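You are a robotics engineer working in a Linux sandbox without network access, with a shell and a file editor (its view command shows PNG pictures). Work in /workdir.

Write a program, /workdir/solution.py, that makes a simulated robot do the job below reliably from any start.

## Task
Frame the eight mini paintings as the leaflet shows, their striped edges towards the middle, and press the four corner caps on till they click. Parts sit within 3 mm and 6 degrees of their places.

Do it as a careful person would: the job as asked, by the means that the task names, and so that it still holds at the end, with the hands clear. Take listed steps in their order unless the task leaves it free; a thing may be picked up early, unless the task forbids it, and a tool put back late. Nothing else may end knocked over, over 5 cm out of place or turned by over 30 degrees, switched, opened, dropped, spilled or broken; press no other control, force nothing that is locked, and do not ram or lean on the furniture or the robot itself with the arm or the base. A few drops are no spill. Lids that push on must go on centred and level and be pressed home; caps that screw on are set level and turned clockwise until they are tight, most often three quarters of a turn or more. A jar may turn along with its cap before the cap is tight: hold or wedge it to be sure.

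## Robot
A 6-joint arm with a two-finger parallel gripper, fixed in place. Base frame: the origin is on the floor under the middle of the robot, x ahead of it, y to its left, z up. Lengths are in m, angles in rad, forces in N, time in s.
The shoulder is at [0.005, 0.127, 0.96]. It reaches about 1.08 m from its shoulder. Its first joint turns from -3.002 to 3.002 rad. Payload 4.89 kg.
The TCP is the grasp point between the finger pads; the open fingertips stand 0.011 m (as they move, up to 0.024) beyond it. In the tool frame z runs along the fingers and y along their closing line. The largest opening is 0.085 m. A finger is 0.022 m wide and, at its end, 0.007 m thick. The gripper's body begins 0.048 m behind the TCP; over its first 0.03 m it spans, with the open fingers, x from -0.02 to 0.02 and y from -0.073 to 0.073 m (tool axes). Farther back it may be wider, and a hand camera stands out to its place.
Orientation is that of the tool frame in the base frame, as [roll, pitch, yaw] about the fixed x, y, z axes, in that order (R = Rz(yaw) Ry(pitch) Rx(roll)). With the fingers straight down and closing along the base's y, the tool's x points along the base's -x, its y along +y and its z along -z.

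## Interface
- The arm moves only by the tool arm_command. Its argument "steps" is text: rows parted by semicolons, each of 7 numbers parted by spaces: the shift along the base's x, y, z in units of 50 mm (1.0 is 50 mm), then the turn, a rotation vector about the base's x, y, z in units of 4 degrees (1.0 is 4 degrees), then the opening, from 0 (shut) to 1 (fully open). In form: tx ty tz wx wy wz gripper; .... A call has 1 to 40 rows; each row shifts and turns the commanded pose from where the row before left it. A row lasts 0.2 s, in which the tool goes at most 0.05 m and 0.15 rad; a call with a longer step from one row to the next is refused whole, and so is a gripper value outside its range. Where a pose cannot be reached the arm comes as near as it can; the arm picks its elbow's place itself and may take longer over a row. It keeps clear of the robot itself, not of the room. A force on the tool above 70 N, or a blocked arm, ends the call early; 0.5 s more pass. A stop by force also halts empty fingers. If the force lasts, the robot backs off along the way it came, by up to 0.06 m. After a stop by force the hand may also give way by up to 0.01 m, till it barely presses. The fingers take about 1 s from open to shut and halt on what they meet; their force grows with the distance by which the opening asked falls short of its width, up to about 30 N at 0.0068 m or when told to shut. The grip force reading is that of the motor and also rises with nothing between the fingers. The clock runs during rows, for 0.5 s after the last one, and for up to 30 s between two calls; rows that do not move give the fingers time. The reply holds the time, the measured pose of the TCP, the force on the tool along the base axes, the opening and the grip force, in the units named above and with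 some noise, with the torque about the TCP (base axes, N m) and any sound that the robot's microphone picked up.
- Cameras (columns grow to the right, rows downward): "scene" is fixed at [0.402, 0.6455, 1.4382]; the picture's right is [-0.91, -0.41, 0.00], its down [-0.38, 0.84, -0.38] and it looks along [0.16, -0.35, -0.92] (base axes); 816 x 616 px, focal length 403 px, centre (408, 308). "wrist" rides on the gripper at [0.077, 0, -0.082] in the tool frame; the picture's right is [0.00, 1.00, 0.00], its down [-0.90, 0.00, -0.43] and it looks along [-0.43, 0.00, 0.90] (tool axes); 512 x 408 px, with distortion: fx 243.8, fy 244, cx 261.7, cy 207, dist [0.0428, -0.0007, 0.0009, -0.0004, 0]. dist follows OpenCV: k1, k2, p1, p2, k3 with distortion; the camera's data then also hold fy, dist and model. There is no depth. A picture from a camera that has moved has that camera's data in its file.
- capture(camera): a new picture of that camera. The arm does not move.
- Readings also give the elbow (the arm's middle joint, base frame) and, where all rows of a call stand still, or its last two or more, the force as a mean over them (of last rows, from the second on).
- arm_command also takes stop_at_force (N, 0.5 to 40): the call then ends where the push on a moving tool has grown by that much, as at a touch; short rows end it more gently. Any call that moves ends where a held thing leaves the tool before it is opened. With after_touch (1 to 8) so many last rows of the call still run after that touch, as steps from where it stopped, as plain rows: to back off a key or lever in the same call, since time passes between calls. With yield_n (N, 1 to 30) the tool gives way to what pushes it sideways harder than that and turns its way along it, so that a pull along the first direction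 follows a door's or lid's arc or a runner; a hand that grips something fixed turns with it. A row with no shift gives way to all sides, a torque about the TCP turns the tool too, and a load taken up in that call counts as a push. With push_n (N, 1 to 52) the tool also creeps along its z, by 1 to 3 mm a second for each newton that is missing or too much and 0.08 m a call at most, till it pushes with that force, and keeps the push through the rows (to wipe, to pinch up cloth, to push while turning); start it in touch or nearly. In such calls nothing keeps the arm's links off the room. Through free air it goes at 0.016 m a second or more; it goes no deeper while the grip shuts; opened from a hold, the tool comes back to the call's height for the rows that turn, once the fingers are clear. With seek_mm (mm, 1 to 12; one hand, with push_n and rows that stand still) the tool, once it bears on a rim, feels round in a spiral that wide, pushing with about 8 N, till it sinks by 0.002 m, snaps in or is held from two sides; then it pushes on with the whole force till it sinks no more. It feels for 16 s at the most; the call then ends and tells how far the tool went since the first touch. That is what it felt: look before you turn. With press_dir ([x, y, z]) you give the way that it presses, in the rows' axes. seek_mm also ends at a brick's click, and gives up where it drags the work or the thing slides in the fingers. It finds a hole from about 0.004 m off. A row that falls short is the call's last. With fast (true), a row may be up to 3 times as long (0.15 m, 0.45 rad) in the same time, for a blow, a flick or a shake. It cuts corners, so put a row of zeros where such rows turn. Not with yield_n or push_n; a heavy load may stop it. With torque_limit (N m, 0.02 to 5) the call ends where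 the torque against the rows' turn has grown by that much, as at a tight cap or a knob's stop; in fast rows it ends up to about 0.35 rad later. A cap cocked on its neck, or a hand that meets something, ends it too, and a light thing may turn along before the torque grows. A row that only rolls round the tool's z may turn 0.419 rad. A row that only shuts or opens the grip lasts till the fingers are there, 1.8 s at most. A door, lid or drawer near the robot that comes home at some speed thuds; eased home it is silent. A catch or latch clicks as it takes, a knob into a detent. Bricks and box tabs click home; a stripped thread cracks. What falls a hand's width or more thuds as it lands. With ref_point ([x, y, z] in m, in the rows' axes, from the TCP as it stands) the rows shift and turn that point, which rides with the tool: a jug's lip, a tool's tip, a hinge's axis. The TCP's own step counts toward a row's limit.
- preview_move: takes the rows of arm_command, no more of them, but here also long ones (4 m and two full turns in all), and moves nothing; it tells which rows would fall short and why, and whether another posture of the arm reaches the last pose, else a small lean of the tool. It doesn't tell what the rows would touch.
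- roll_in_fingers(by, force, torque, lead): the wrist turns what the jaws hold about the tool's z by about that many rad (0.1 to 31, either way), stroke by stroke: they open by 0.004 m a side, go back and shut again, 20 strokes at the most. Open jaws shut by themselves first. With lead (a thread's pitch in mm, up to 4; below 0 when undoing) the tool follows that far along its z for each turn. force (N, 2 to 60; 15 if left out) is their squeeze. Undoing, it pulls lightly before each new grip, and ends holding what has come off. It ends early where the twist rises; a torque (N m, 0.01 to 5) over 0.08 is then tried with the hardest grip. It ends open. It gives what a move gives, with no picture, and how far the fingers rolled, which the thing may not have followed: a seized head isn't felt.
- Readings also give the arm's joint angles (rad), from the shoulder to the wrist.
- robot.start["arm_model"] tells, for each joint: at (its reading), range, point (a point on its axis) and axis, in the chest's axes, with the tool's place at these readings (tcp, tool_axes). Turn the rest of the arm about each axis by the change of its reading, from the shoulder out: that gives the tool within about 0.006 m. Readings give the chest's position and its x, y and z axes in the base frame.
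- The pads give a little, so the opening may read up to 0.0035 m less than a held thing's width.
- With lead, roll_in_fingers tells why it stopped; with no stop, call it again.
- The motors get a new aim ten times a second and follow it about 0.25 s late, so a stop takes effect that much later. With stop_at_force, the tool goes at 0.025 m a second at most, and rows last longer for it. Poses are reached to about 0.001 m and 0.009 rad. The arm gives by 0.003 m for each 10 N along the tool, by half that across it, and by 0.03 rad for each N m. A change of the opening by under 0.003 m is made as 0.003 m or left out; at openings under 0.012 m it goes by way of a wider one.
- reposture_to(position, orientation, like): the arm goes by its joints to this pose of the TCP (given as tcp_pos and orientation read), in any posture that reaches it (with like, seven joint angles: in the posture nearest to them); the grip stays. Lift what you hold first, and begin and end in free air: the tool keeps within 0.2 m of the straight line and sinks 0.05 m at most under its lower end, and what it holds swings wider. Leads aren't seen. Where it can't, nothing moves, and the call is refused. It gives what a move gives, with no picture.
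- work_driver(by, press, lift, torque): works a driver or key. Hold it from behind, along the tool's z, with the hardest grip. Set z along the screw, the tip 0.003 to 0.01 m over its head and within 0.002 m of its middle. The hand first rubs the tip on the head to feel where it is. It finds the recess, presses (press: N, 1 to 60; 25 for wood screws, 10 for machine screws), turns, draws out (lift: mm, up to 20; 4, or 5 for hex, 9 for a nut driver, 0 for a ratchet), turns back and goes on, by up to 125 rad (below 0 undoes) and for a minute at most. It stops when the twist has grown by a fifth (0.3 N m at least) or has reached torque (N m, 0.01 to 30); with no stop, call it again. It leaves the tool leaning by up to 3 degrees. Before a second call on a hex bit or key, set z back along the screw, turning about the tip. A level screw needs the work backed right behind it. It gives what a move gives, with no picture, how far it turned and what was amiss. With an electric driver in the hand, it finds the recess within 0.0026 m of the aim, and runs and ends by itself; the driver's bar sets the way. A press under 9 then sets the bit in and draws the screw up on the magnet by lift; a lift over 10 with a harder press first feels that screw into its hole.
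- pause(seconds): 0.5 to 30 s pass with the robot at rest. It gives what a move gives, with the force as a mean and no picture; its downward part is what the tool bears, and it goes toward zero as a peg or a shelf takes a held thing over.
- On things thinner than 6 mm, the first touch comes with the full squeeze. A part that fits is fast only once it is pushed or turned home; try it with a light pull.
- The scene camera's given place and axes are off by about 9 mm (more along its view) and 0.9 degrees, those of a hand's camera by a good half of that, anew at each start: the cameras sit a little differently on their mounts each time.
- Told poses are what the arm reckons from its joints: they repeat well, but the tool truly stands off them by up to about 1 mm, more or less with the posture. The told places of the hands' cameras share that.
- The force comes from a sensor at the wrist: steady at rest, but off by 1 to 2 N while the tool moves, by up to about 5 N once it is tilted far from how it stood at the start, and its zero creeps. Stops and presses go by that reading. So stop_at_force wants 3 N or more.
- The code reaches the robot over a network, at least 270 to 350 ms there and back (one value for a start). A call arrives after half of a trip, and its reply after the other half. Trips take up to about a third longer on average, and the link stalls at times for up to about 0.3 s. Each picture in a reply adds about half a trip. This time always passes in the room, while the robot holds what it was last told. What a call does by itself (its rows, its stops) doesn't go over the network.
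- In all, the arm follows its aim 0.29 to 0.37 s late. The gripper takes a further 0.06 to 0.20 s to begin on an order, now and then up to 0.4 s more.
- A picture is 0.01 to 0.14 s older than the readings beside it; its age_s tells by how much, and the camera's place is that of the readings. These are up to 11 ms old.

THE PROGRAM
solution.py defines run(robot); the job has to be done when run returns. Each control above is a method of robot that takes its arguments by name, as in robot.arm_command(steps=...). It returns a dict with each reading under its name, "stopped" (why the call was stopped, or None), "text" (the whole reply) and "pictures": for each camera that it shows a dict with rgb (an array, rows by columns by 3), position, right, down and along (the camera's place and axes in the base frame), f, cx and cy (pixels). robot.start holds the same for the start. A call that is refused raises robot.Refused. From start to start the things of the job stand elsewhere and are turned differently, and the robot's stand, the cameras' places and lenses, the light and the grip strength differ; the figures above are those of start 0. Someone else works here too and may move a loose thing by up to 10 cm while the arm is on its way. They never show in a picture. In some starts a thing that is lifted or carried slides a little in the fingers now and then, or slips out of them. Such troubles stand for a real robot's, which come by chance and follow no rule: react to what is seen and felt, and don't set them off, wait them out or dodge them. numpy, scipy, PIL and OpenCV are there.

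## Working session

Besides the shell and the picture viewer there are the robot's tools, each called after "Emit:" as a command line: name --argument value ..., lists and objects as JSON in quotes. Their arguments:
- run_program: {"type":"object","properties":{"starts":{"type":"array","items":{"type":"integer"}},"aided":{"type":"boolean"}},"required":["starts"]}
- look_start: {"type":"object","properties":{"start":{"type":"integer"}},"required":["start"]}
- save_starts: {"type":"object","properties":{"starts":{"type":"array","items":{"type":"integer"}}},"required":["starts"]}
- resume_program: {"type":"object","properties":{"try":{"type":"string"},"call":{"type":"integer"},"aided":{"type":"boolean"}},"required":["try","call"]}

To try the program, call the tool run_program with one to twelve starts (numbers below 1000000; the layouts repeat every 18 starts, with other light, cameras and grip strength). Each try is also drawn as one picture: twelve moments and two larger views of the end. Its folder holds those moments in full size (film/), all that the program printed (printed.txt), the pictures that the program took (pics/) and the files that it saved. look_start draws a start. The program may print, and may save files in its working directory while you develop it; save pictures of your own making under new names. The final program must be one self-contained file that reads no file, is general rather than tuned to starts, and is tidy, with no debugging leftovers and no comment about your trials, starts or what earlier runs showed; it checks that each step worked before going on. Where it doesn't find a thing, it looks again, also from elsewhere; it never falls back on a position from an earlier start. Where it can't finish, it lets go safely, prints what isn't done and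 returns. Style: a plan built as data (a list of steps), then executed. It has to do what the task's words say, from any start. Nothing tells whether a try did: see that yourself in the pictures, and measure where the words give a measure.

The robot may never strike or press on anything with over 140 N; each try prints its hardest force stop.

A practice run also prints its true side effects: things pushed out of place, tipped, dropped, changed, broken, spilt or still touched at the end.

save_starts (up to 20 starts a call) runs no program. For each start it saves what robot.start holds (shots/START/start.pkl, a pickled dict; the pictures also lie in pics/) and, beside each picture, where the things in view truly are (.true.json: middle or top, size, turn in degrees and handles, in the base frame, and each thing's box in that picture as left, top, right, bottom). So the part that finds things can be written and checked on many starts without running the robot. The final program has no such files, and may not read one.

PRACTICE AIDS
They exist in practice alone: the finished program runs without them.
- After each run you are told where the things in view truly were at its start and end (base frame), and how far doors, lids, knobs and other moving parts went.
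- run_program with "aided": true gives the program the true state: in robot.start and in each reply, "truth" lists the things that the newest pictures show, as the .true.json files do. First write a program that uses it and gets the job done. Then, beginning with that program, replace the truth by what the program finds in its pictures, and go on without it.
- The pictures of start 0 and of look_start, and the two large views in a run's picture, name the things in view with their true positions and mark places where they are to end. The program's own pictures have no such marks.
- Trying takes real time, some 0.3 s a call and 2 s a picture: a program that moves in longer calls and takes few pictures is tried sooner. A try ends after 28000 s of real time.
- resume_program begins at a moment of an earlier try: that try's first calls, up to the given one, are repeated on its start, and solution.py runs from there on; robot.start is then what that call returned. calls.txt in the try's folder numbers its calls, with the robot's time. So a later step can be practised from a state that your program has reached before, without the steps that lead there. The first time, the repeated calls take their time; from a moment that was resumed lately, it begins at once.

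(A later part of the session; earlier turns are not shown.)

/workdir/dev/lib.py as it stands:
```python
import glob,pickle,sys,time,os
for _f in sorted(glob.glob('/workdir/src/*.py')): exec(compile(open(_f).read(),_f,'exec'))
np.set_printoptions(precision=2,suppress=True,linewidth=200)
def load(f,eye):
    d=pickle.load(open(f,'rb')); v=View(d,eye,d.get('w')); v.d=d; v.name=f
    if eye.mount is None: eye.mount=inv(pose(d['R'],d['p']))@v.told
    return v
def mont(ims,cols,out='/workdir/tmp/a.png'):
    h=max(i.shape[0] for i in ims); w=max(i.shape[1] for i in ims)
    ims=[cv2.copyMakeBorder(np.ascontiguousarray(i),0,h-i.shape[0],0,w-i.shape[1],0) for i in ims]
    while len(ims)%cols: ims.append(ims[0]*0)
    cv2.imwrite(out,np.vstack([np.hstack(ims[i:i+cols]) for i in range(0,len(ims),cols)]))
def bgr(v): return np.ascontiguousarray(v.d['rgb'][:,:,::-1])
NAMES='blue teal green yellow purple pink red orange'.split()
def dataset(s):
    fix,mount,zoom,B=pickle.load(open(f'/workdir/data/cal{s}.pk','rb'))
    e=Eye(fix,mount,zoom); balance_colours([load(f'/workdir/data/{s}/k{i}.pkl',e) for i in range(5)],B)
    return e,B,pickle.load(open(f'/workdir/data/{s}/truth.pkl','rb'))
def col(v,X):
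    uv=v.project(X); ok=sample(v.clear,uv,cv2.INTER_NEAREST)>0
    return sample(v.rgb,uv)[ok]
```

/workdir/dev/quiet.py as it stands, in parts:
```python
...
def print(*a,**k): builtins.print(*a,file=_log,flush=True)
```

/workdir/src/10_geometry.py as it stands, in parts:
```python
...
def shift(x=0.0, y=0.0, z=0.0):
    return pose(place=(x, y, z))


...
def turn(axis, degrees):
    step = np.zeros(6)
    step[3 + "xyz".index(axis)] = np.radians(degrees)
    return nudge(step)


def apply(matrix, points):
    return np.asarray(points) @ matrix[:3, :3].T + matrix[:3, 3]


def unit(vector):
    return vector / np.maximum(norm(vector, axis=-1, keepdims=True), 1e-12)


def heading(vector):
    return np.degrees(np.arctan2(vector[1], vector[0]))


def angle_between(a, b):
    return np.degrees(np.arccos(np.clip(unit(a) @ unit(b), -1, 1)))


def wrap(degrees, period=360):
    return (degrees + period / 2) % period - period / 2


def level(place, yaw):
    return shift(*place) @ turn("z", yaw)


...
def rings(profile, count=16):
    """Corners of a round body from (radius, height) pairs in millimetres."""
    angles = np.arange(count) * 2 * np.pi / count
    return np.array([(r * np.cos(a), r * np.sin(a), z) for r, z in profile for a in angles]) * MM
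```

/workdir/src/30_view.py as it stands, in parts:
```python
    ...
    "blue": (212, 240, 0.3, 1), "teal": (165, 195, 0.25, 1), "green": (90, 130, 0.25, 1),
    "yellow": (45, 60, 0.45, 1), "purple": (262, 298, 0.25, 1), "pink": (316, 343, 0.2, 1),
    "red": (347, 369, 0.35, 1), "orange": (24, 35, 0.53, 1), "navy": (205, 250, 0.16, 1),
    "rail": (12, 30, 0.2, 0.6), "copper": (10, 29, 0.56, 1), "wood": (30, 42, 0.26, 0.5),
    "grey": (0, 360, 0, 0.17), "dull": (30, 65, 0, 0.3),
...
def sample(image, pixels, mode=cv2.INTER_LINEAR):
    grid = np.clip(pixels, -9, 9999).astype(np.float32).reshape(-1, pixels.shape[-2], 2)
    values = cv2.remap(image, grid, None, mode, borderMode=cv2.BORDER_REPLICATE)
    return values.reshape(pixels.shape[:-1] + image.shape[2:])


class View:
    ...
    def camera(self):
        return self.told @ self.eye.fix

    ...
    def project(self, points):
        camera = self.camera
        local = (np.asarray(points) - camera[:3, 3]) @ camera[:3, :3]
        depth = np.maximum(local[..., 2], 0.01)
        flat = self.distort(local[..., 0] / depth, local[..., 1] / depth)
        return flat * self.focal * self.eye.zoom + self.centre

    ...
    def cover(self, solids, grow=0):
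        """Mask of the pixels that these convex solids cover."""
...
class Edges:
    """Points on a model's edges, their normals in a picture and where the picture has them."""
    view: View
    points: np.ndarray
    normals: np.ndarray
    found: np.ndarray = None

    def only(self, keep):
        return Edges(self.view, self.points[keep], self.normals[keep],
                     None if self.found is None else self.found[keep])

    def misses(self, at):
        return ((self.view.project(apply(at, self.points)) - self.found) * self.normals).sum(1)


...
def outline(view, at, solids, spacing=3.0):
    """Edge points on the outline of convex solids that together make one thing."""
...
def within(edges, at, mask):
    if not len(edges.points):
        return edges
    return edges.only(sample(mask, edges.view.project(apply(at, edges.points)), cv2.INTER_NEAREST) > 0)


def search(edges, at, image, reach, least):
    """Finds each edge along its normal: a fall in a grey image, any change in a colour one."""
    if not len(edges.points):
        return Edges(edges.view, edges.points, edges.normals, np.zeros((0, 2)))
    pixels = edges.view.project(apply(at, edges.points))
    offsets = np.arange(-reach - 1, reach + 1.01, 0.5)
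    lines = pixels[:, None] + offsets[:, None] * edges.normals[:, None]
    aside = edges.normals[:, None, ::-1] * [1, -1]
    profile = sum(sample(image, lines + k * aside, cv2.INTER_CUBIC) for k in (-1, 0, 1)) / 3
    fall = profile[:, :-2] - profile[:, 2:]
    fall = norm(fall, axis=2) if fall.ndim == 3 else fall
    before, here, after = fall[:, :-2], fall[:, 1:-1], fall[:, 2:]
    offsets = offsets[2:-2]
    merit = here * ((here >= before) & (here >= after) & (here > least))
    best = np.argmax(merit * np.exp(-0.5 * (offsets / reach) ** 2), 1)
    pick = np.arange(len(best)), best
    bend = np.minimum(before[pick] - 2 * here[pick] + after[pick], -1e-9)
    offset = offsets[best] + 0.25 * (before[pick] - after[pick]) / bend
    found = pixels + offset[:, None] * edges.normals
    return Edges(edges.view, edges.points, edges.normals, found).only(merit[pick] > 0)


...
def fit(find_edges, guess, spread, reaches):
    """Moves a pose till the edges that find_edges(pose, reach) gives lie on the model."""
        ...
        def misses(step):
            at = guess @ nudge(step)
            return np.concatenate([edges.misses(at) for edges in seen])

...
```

View /workdir/tmp/a.png

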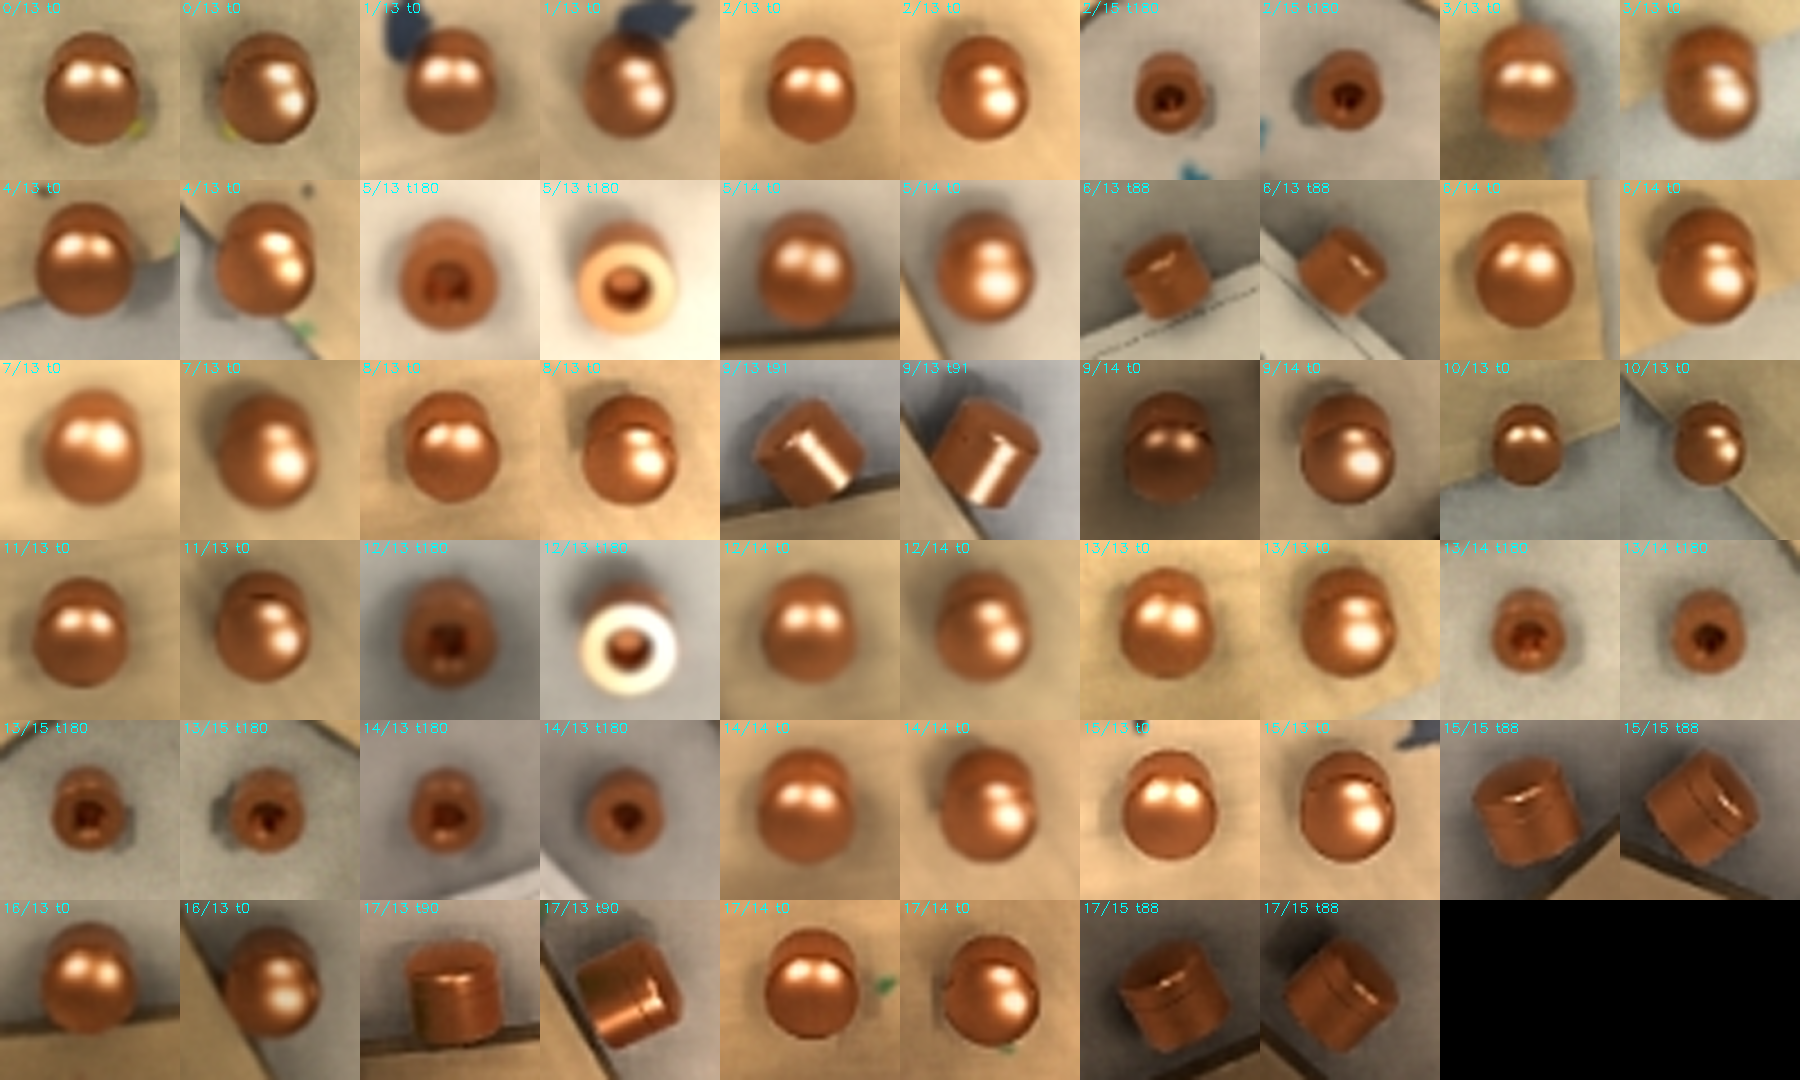

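```bash
cd /workdir && cat > src/35_map.py <<'E'


# ---------------------------------------------------------------- the table from above

class Map:
    """Pictures laid onto a level grid round a place; its rows run along x."""

    def __init__(self, views, middle, half, cell=0.002):
        self.views, self.cell = views, cell
        xs, ys = (m + np.arange(-h, h + cell / 2, cell) for m, h in zip(middle, half))
        self.points = np.stack(np.meshgrid(xs, ys, [middle[2]], indexing="ij"), -1)[:, :, 0]
        self.pixels = [view.project(self.points) for view in views]
        self.weights = [sample(view.clear, pixels, cv2.INTER_NEAREST)
                        * unit(self.points - view.camera[:3, 3])[..., 2] ** 8
                        for view, pixels in zip(views, self.pixels)]
        self.shown = sum(self.weights) > 0

    def blend(self, image_of):
        total = sum(sample(image_of(view), pixels) * weight
                    for view, pixels, weight in zip(self.views, self.pixels, self.weights))
        return (total / (sum(self.weights) + 1e-30)).astype(np.float32)

    def shows(self, *colours, without=()):
        """The share of the pictures that have these colours, leaving out some solids."""
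        return self.blend(lambda view: view.shows(*colours) * (1 - view.cover(without, 2)))

    def stencil(self, half, yaw=0):
        """The x and y, in millimetres, of a square of cells in a frame that is turned by yaw."""
        span = np.arange(-int(half / self.cell), int(half / self.cell) + 1) * self.cell / MM
        local = np.stack(np.meshgrid(span, span, indexing="ij"), -1) @ turn("z", yaw)[:2, :2]
        return local[..., 0], local[..., 1]

    def cells(self, points):
        return ((points[..., :2] - self.points[0, 0, :2]) / self.cell)[..., ::-1]

    def read(self, layer, points):
        return sample(layer, self.cells(points))

    def peaks(self, scores, yaws, least, apart):
        """Poses where the score, given for each yaw, is higher than all round; the best first."""
        best, found = np.max(scores, 0), []
        while best.max() > least and len(found) < 8:
            cell = np.unravel_index(best.argmax(), best.shape)
            found.append(level(self.points[cell], yaws[np.argmax([score[cell] for score in scores])]))
            best[(abs(apply(inv(found[-1]), self.points))[..., :2] < apart).all(2)] = -np.inf
        return found


def mean_over(layer, inside, around, penalty):
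    """For each cell, the layer's mean over one stencil less a multiple of that over another."""
    kernel = inside / inside.sum() - penalty * around / around.sum()
    return cv2.filter2D(layer, -1, kernel.astype(np.float32), borderType=cv2.BORDER_CONSTANT)


def crossing(origins, rays):
    """The point nearest to several rays, and how far the worst of them passes by it."""
    across = [np.eye(3) - np.outer(ray, ray) for ray in unit(np.array(rays))]
    point = np.linalg.lstsq(sum(across), sum(a @ o for a, o in zip(across, origins)), rcond=None)[0]
    return point, max(norm(a @ (point - o)) for a, o in zip(across, origins))
E
cat > src/45_parts.py <<'E'


# ---------------------------------------------------------------- the loose parts
# A part's frame lies in its middle, with z up as it sits in the finished picture frame.

class Kind:
    """What parts of one kind look like."""
    name: str
    size: np.ndarray
    solids: list

    def placed(self, at):
        return [apply(at, solid) for solid in self.solids]

    def fitted(self, views, guess, spread, reaches, masks=None):
        """The pose near the guess that suits the pictures, and the share of edges that agree."""
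        masks = masks or [view.clear for view in views]

        def edges(at, reach):
            return [e for view, mask in zip(views, masks) for e in self.edges(view, at, reach, mask)]

        at = fit(edges, guess, spread, reaches)
        return at, agreement(edges(at, 2), at)


class Painting(Kind):
    """Its stripes run along the edge at -x."""
    size = np.array([51, 51, 16]) * MM
    solids = [box((-25.4, 25.4), (-25.4, 25.4), (-8, 8))]

    def __init__(self, colour):
        self.colour, self.name = colour, f"{colour} painting"

    def spot(self, area, without):
        radius = np.hypot(*area.stencil(0.056))
        score = mean_over(area.shows(self.colour), np.maximum(27 - radius, 0), abs(radius - 48) < 7, 1.0)
        return area.peaks([score], [0], 0.2, 0.05)

    def stripe_match(self, view, poses):
        def read(image, xs):
            points = box(xs, np.linspace(-23, 23, 9), (8,))
            return view.read(image, points @ poses[:, :3, :3].transpose(0, 2, 1) + poses[:, None, :3, 3])

        pale = view.rgb.min(2)
        copper, white, navy = (read(pale, [x]) for x in (-10, -14, -20))
        stripe = np.clip((white - np.maximum(copper, navy)) / (white + 10), -0.1, 0.25).mean(1) * 4
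        field_share = read(view.shows(self.colour), np.linspace(-4, 23, 6)).mean(1)
        return stripe + field_share + read(view.shows("navy", "grey"), (-19, -23)).mean(1) / 2

    def edges(self, view, at, reach, mask):
        return [search(within(outline(view, at, self.solids), at, mask), at, view.rgb, reach, 5)]

    def measure(self, views, rough):
        steps = np.arange(-12, 13, 2) * MM
        poses = np.array([level(rough[:3, 3], yaw) for yaw in range(0, 360, 6)])
        poses = (poses[:, None] @ np.array([shift(x - 0.007, y) for x in steps for y in steps[::2]])).reshape(-1, 4, 4)
        match = np.mean([self.stripe_match(view, poses) for view in views], 0)
        at, share = self.fitted(views, poses[match.argmax()], LOOSE, (6, 4, 3, 2, 2))
        return at, share, match.max()


class Rail(Kind):
    """It runs along x and ends in two tongues of half its height, each with a hole."""

    def __init__(self, name, length, tongue):
        self.name, self.size, self.tongue = name, np.array([length, 20, 20]) * MM, tongue
        self.end = length / 2
        back = (-tongue[1], -tongue[0])
        self.solids = [box((-self.end, self.end), (-10, 10), tongue),
                       box((20 - self.end, self.end - 20), (-10, 10), back)]

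    def spot(self, area, without):
        brown, yaws, scores = area.shows("rail", without=without), range(-90, 90, 3), []
        for yaw in yaws:
            x, y = map(abs, area.stencil(self.end * MM + 0.03, yaw))
            inside = np.clip(self.end + 2 - x, 0, 4) * np.clip(14 - y, 0, 8)
            around = (x < self.end) * (abs(y - 23) < 4) + 3 * (abs(x - self.end - 16) < 10) * (y < 10)
            scores.append(mean_over(brown, inside, around, 1.0))
        return area.peaks(scores, yaws, 0.35, (self.end * MM, 0.018))

    def edges(self, view, at, reach, mask):
        found = [search(within(outline(view, at, self.solids), at, mask), at, view.rgb, reach, 4)]
        if reach < 4 and abs(at[2, 2]) > 0.7:
            face = self.tongue[int(at[2, 2] > 0)]
            holes = [rings([(3.5, face)]) + (side * (self.end - 10) * MM, 0, 0) for side in (1, -1)]
            found.append(search(within(outline(view, at, holes, 1.5), at, mask), at, -view.rgb[..., 0], reach, 3))
        return found

    def measure(self, views, rough):
        bars = [self.fitted(views, rough @ turn("x", roll), LOOSE, (8, 6, 4, 3)) for roll in (0, -25, 25)]
        bar = max(bars, key=lambda b: b[1])[0]
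        rolls = [self.fitted(views, bar @ turn("x", roll), LOOSE, (5, 3, 2, 2)) for roll in (0, 90, 180, 270)]
        return max(rolls, key=lambda b: b[1]) + (np.array([r[1] for r in rolls]),)


class Cap(Kind):
    """A copper cylinder with a shallow dome on top and a hole below."""
    name = "corner cap"
    size = np.array([17, 17, 15]) * MM
    solids = [rings([(8.4, -7.5), (8.4, 5.2), (7.4, 6.5), (4, 7.5)], 24)]

    def spot(self, area, without):
        radius = np.hypot(*area.stencil(0.026))
        copper = area.shows("copper", without=without)
        return area.peaks([mean_over(copper, np.clip(11 - radius, 0, 4), abs(radius - 19) < 4, 2.5)], [0], 0.25, 0.014)

    def edges(self, view, at, reach, mask):
        redness = view.rgb * view.eye.balance @ np.float32([1, -1.15, 0])
        return [search(within(outline(view, at, self.solids, 1.5), at, mask), at, redness, reach, 4)]

    def measure(self, views, rough):
        guesses = [rough] + [rough @ turn("z", yaw) @ turn("y", 90) for yaw in range(0, 360, 45)]
        fits = [self.fitted(views, g, [0.005] * 3 + [0.3 * (k > 0), 0, 0], (4, 3, 2)) for k, g in enumerate(guesses)]
        return max(fits, key=lambda b: b[1]) + (np.array([r[1] for r in fits]),)


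LOOSE = [0.005] * 3 + [0.1] * 3
LONG_RAIL = Rail("long rail", 320, (-10, 0))
SHORT_RAIL = Rail("short rail", 188, (0, 10))
CAP = Cap()
E
python3 - <<'E'
import re
p='/workdir/src/30_view.py'; s=open(p).read()
s=s.replace('''    found: np.ndarray = None

    def only(self, keep):
        return Edges(self.view, self.points[keep], self.normals[keep],
                     None if self.found is None else self.found[keep])
''','''    found: np.ndarray = None
    sought: int = 0

    def only(self, keep):
        return Edges(self.view, self.points[keep], self.normals[keep])
''')
s=s.replace('''    found = pixels + offset[:, None] * edges.normals
    return Edges(edges.view, edges.points, edges.normals, found).only(merit[pick] > 0)
''','''    found, keep = pixels + offset[:, None] * edges.normals, merit[pick] > 0
    return Edges(edges.view, edges.points[keep], edges.normals[keep], found[keep], len(keep))


def agreement(seen, at):
    """About the share of the edge points sought that the pictures have within a pixel."""
    return sum(np.exp(-0.5 * edges.misses(at) ** 2).sum() for edges in seen) / max(sum(e.sought for e in seen), 12)
''')
open(p,'w').write(s)
E
cat > tmp/t.py <<'E'
exec(open('/workdir/dev/lib.py').read())
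ims=[]
for s in map(int,sys.argv[2:]):
  e,B,T=dataset(s); t0=time.time()
  vs=[load(f'/workdir/data/{s}/o{k}.pkl',e) for k in range(8)]
  M=Map(vs,B[:3,3]+[0.08,0,0.012],(0.3,0.56))
  im=np.stack([M.blend(lambda v:v.rgb[...,c].copy()) for c in (2,1,0)],-1).astype(np.uint8)[::-1,::-1].copy()
  out=[]
  for kind,idx in [(Painting(n),[j+1]) for j,n in enumerate(NAMES)]+[(LONG_RAIL,[9,11]),(SHORT_RAIL,[10,12]),(CAP,range(13,len(T)))]:
    wo=[x for j in (9,11) for x in LONG_RAIL.placed(level(T[j]['centre'],T[j]['yaw']))] if kind is SHORT_RAIL else []
    c=kind.spot(M,wo)
    out.append(kind.name[:3]+str([int(min(norm(a[:2,3]-T[j]['centre'][:2]) for j in idx)*1000) for a in c]))
    for i,a in enumerate(c):
        u=np.array(im.shape[1::-1])-1-M.cells(a[:3,3]); cv2.putText(im,kind.name[:3]+str(i),tuple(map(int,u+[4,0])),0,.4,(0,0,255) if kind is CAP else (255,255,255),1)
  print(s,' '.join(out),round(time.time()-t0,1)); ims.append(im)
mont(ims,3,sys.argv[1])
E
export OMP_NUM_THREADS=1; python3 tmp/t.py tmp/a.png 0 1 2 3 4 5 6 7 8 & python3 tmp/t.py tmp/b.png 9 10 11 12 13 14 15 16 17 > tmp/b.txt; wait; cat tmp/b.txt
```

```text
0 blu[9, 143, 125] tea[8] gre[9, 576] yel[9] pur[10] pin[11] red[9, 467, 514] ora[9] lon[1, 1, 228, 270, 189, 388, 158, 161] sho[1, 5] cor[1, 216, 1, 0, 322, 354, 182, 182] 1.8
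1 blu[9] tea[11] gre[11, 572] yel[10, 412] pur[9] pin[8] red[8, 511] ora[7] lon[1, 1, 226, 422, 190, 160, 388] sho[1, 6] cor[2, 148, 2, 162, 0, 105] 1.6
2 blu[10, 223, 515] tea[9] gre[10] yel[9] pur[10] pin[] red[11, 466, 515] ora[13, 490] lon[2, 2, 386, 477] sho[3, 3] cor[210, 7, 92, 1, 2, 139] 1.7
3 blu[9, 191] tea[9] gre[9] yel[8, 423] pur[11] pin[] red[10, 487] ora[758] lon[0, 0, 376, 366, 160, 216, 270] sho[1, 2] cor[375, 47, 1, 3, 3] 1.7
4 blu[6, 227, 196] tea[8] gre[8] yel[8] pur[9] pin[9] red[9, 267, 245] ora[] lon[1, 1, 257, 379, 417] sho[2, 2] cor[110, 2, 4, 413, 2] 1.7
5 blu[8, 86] tea[10] gre[11, 607] yel[11] pur[9] pin[] red[10, 450] ora[598, 23] lon[0, 1, 347, 234, 161, 175] sho[1, 2] cor[3, 156, 400, 295] 1.7
6 blu[8] tea[9] gre[8] yel[10] pur[10] pin[9] red[9] ora[11, 690, 746, 342] lon[1, 1, 225, 417, 183, 387] sho[1, 2] cor[1, 142, 9, 2, 118, 114] 1.8
7 blu[9] tea[8] gre[10] yel[10] pur[10] pin[10] red[9] ora[11] lon[1, 1, 223, 344, 179, 383] sho[2, 1] cor[0, 0, 0, 111] 1.7
8 blu[10] tea[7] gre[10, 517] yel[8, 282] pur[9] pin[] red[10, 523] ora[21] lon[1, 2, 230, 348, 226, 390] sho[3, 3] cor[235, 3, 420, 0, 2, 184] 1.7
9 blu[8, 172, 292] tea[8] gre[10] yel[10] pur[10] pin[10] red[10, 414, 491] ora[9] lon[9, 0, 116, 433, 266] sho[0, 4] cor[108, 0, 1, 324, 1, 269] 1.8
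10 blu[7, 201, 106, 501] tea[9] gre[9, 436] yel[11, 383] pur[12] pin[6] red[9, 465] ora[9, 682, 617, 299, 455, 325, 364] lon[0, 0, 422, 360, 190, 214] sho[2, 2] cor[4, 0, 111, 2, 319, 213] 1.7
11 blu[10, 179, 159] tea[10] gre[8] yel[10] pur[10] pin[6] red[9, 340] ora[8, 508, 589, 187] lon[2, 2, 231, 449, 226] sho[2, 5] cor[2, 200, 2, 3, 205, 280] 1.6
12 blu[9] tea[13] gre[9] yel[11] pur[9] pin[7] red[8, 290, 386] ora[] lon[2, 1, 227, 281, 96, 166] sho[2, 2] cor[178, 269, 0, 7, 164, 80, 57] 1.6
13 blu[9, 122, 194] tea[9] gre[8, 570] yel[9, 274] pur[9] pin[7] red[8, 470] ora[9, 466] lon[0, 0, 230, 252, 187] sho[2, 0] cor[263, 8, 7, 150, 1, 267] 1.7
14 blu[9] tea[10] gre[12] yel[10] pur[10] pin[9] red[10, 309] ora[9, 723, 660] lon[1, 1, 400, 283, 193] sho[1, 3] cor[68, 0, 2, 319, 7, 264] 1.7
15 blu[7] tea[9] gre[14] yel[9] pur[9] pin[] red[11, 381] ora[10, 507, 588, 192] lon[1, 2, 225, 334, 226, 385] sho[0, 3] cor[420, 150, 2, 0, 0, 333] 1.7
16 blu[8, 138, 627] tea[10] gre[8] yel[11] pur[8] pin[9] red[16, 504] ora[9, 503, 634] lon[0, 0, 226, 321, 183] sho[1, 1] cor[280, 133, 2, 2, 350, 2] 1.7
17 blu[8, 448] tea[6] gre[9] yel[8] pur[7] pin[8] red[7, 441, 393] ora[8, 446] lon[0, 1, 227, 298, 179, 159] sho[3, 2] cor[113, 2, 452, 472, 1, 0] 1.7
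```

View /workdir/tmp/a.png

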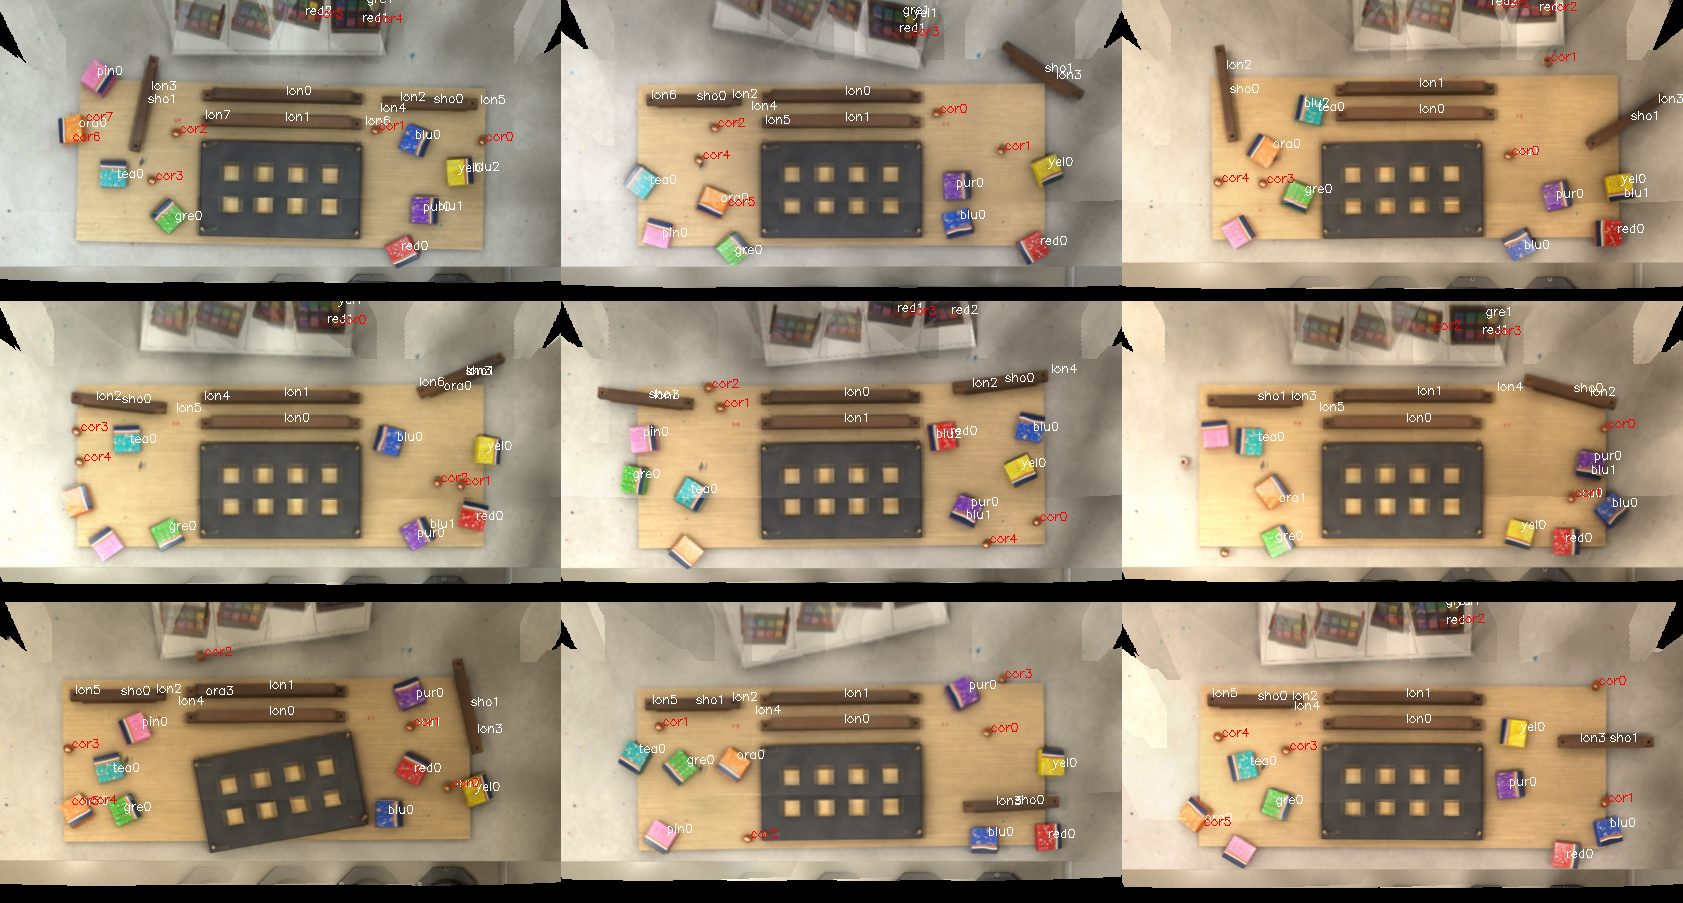

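View /workdir/tmp/b.png

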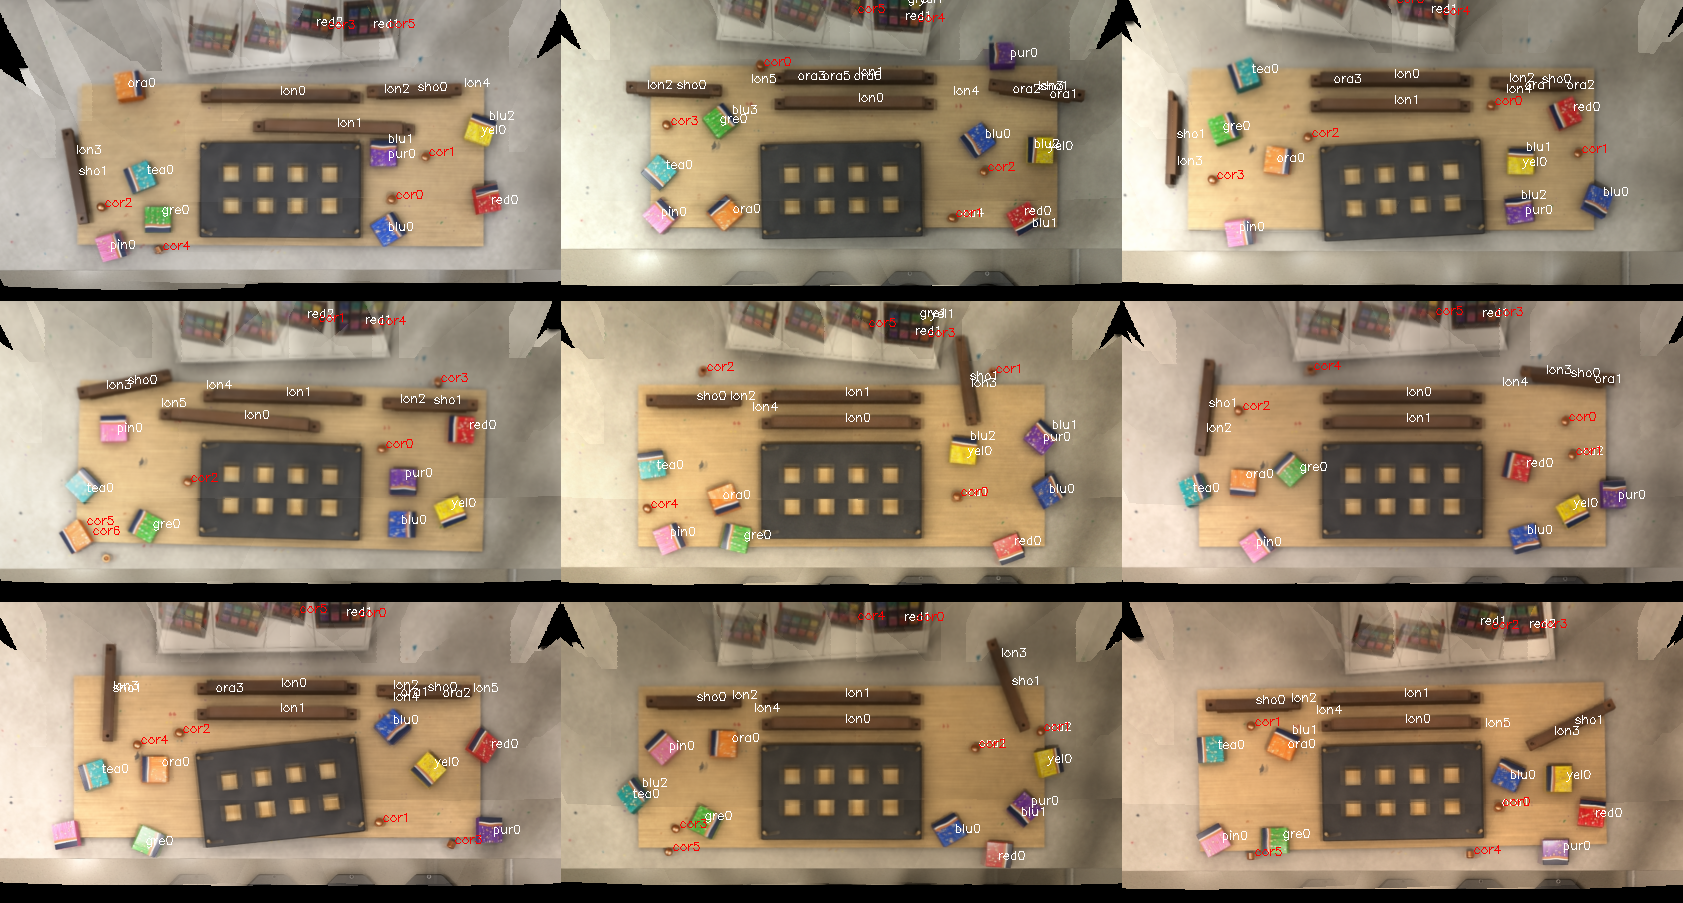

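```bash
cd /workdir && python3 - <<'E'
p='/workdir/src/30_view.py'; s=open(p).read()
s=s.replace('"pink": (316, 343, 0.2, 1)','"pink": (299, 343, 0.15, 1)').replace('"purple": (262, 298, 0.25, 1)','"purple": (262, 294, 0.2, 1)').replace('"copper": (10, 29, 0.56, 1)','"copper": (10, 29, 0.45, 1)').replace('"orange": (24, 35, 0.53, 1)','"orange": (24, 40, 0.5, 1)')
open(p,'w').write(s)
p='/workdir/src/45_parts.py'; s=open(p).read()
s=s.replace("match = np.mean([self.stripe_match","match = np.max([self.stripe_match")
open(p,'w').write(s)
p='/workdir/src/35_map.py'; s=open(p).read()
s=s.replace("** 8","** 4")
open(p,'w').write(s)
E
cat >> dev/lib.py <<'E'
def overlay(v,kind,at,size=240,text='',rgb=None):
    px=v.project(np.vstack(kind.placed(at))); c=(px.max(0)+px.min(0))/2; h=(px.max(0)-px.min(0)).max()/2*1.15+8
    k=size/2/h; A=np.array([[k,0,size/2-k*c[0]],[0,k,size/2-k*c[1]]])
    im=cv2.warpAffine(np.clip(v.rgb[...,::-1],0,255).astype(np.uint8),A,(size,size),flags=cv2.INTER_CUBIC)
    for p in v.project(apply(at,outline(v,at,kind.solids,max(1.5,4/k)).points)):
        cv2.circle(im,tuple(np.round((A@[*p,1])*16).astype(int)),8,(0,255,0),-1,cv2.LINE_AA,4)
    cv2.putText(im,text,(2,12),0,.42,(255,255,0),1); return im
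E
cat > tmp/t.py <<'E'
exec(open('/workdir/dev/lib.py').read())
ims=[]; E=[]
for s in map(int,sys.argv[2:]):
  e,B,T=dataset(s); t0=time.time()
  for j in range(1,9):
    t=T[j]; kind=Painting(NAMES[j-1])
    vs=[load(f'/workdir/data/{s}/t{j}_{k}.pkl',e) for k in (0,1)]
    c=kind.spot(Map(vs,[*t['centre'][:2],0.761],(0.14,0.14)),[])
    if not c: print(s,j,'none'); continue
    at,sh,m=kind.measure(vs,c[0]@shift(z=-0.004))
    d=(at[:3,3]-t['centre'])*1000; dy=wrap(heading(at[:3,0])-t['yaw']-(90 if j<5 else -90)); ti=angle_between(at[:3,2],UP)
    E.append([*d,dy,ti-t['tilt'],sh,m])
    if norm(d)>2.5 or abs(dy)>2 or abs(ti-t['tilt'])>3 or sh<0.8 or m<1.7:
        print(s,j,d,'yaw %.1f tilt %.1f/%d share %.2f m %.2f'%(dy,ti,t['tilt'],sh,m))
        ims+=[overlay(v,kind,at,200,f'{s}/{j}') for v in vs]
E=np.array(E); print(np.median(E,0),E.std(0),time.time()-t0)
mont(ims[:50],10,sys.argv[1])
E
export OMP_NUM_THREADS=1; python3 tmp/t.py tmp/a.png $(seq 0 17)
```

```text
1 3 [-0.15  0.67 -1.76] yaw -1.7 tilt 10.9/13 share 0.76 m 2.36
2 6 [ 3.35  2.1  -2.75] yaw 1.4 tilt 16.6/0 share 0.76 m 2.29
3 3 [-0.61 -0.34 -0.84] yaw 0.1 tilt 1.1/0 share 0.80 m 2.37
3 4 [-1.59 -3.52  0.96] yaw -4.0 tilt 7.8/16 share 0.59 m 2.46
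4 3 [ 0.45 -0.52 -2.49] yaw -0.1 tilt 15.4/16 share 0.87 m 2.32
4 8 [ 0.06 -1.07 -1.33] yaw -2.1 tilt 13.3/12 share 0.74 m 2.34
5 3 [ 3.62  0.65 -4.58] yaw -1.3 tilt 13.0/0 share 0.69 m 2.40
5 4 [1.53 0.24 4.1 ] yaw -0.3 tilt 22.5/0 share 0.74 m 2.42
5 5 [-0.02  0.15 -0.35] yaw 0.2 tilt 3.1/0 share 0.78 m 2.33
5 7 [ 0.14  0.27 -1.46] yaw -0.6 tilt 3.4/0 share 0.68 m 2.37
6 3 [-0.45 -0.58  0.48] yaw 0.0 tilt 0.9/0 share 0.77 m 2.36
6 5 [-0.32 -0.53 -0.46] yaw 0.4 tilt 3.3/0 share 0.91 m 2.35
6 6 [1.88 0.85 0.77] yaw -1.6 tilt 5.1/0 share 0.57 m 2.34
6 8 [ 2.9   1.1  -2.87] yaw -2.1 tilt 14.5/0 share 0.71 m 2.40
7 6 [ 0.25  0.64 -1.33] yaw 0.5 tilt 3.0/0 share 0.89 m 2.25
8 8 [ 1.68  1.65 -0.06] yaw -1.1 tilt 10.7/13 share 0.61 m 2.02
9 2 [ 0.09  0.28 -0.92] yaw 0.4 tilt 1.0/0 share 0.79 m 2.31
11 4 [ 3.08  0.34 -1.34] yaw -1.3 tilt 17.0/0 share 0.74 m 2.45
12 4 [ 1.28  0.21 -1.11] yaw 0.4 tilt 3.4/0 share 0.88 m 2.44
12 5 [ 0.25 -0.32 -0.55] yaw -1.2 tilt 3.3/0 share 0.77 m 2.30
12 6 [ 0.19  0.28 -0.54] yaw 0.1 tilt 2.2/0 share 0.78 m 2.34
12 7 [ 0.31 -0.14 -1.09] yaw 0.7 tilt 3.3/0 share 0.78 m 2.37
12 8 [-2.46 -2.25 -2.62] yaw 0.4 tilt 4.4/16 share 0.74 m 2.09
13 8 [ 3.01  1.01 -1.79] yaw -3.4 tilt 19.8/0 share 0.72 m 2.40
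14 7 [ 0.21 -0.2  -1.38] yaw -0.7 tilt 1.2/0 share 0.78 m 2.37
[ 0.15  0.03 -0.9   0.08  0.94  0.89  2.37] [0.82 0.65 0.89 0.82 3.79 0.08 0.08] 1.0326788425445557
```

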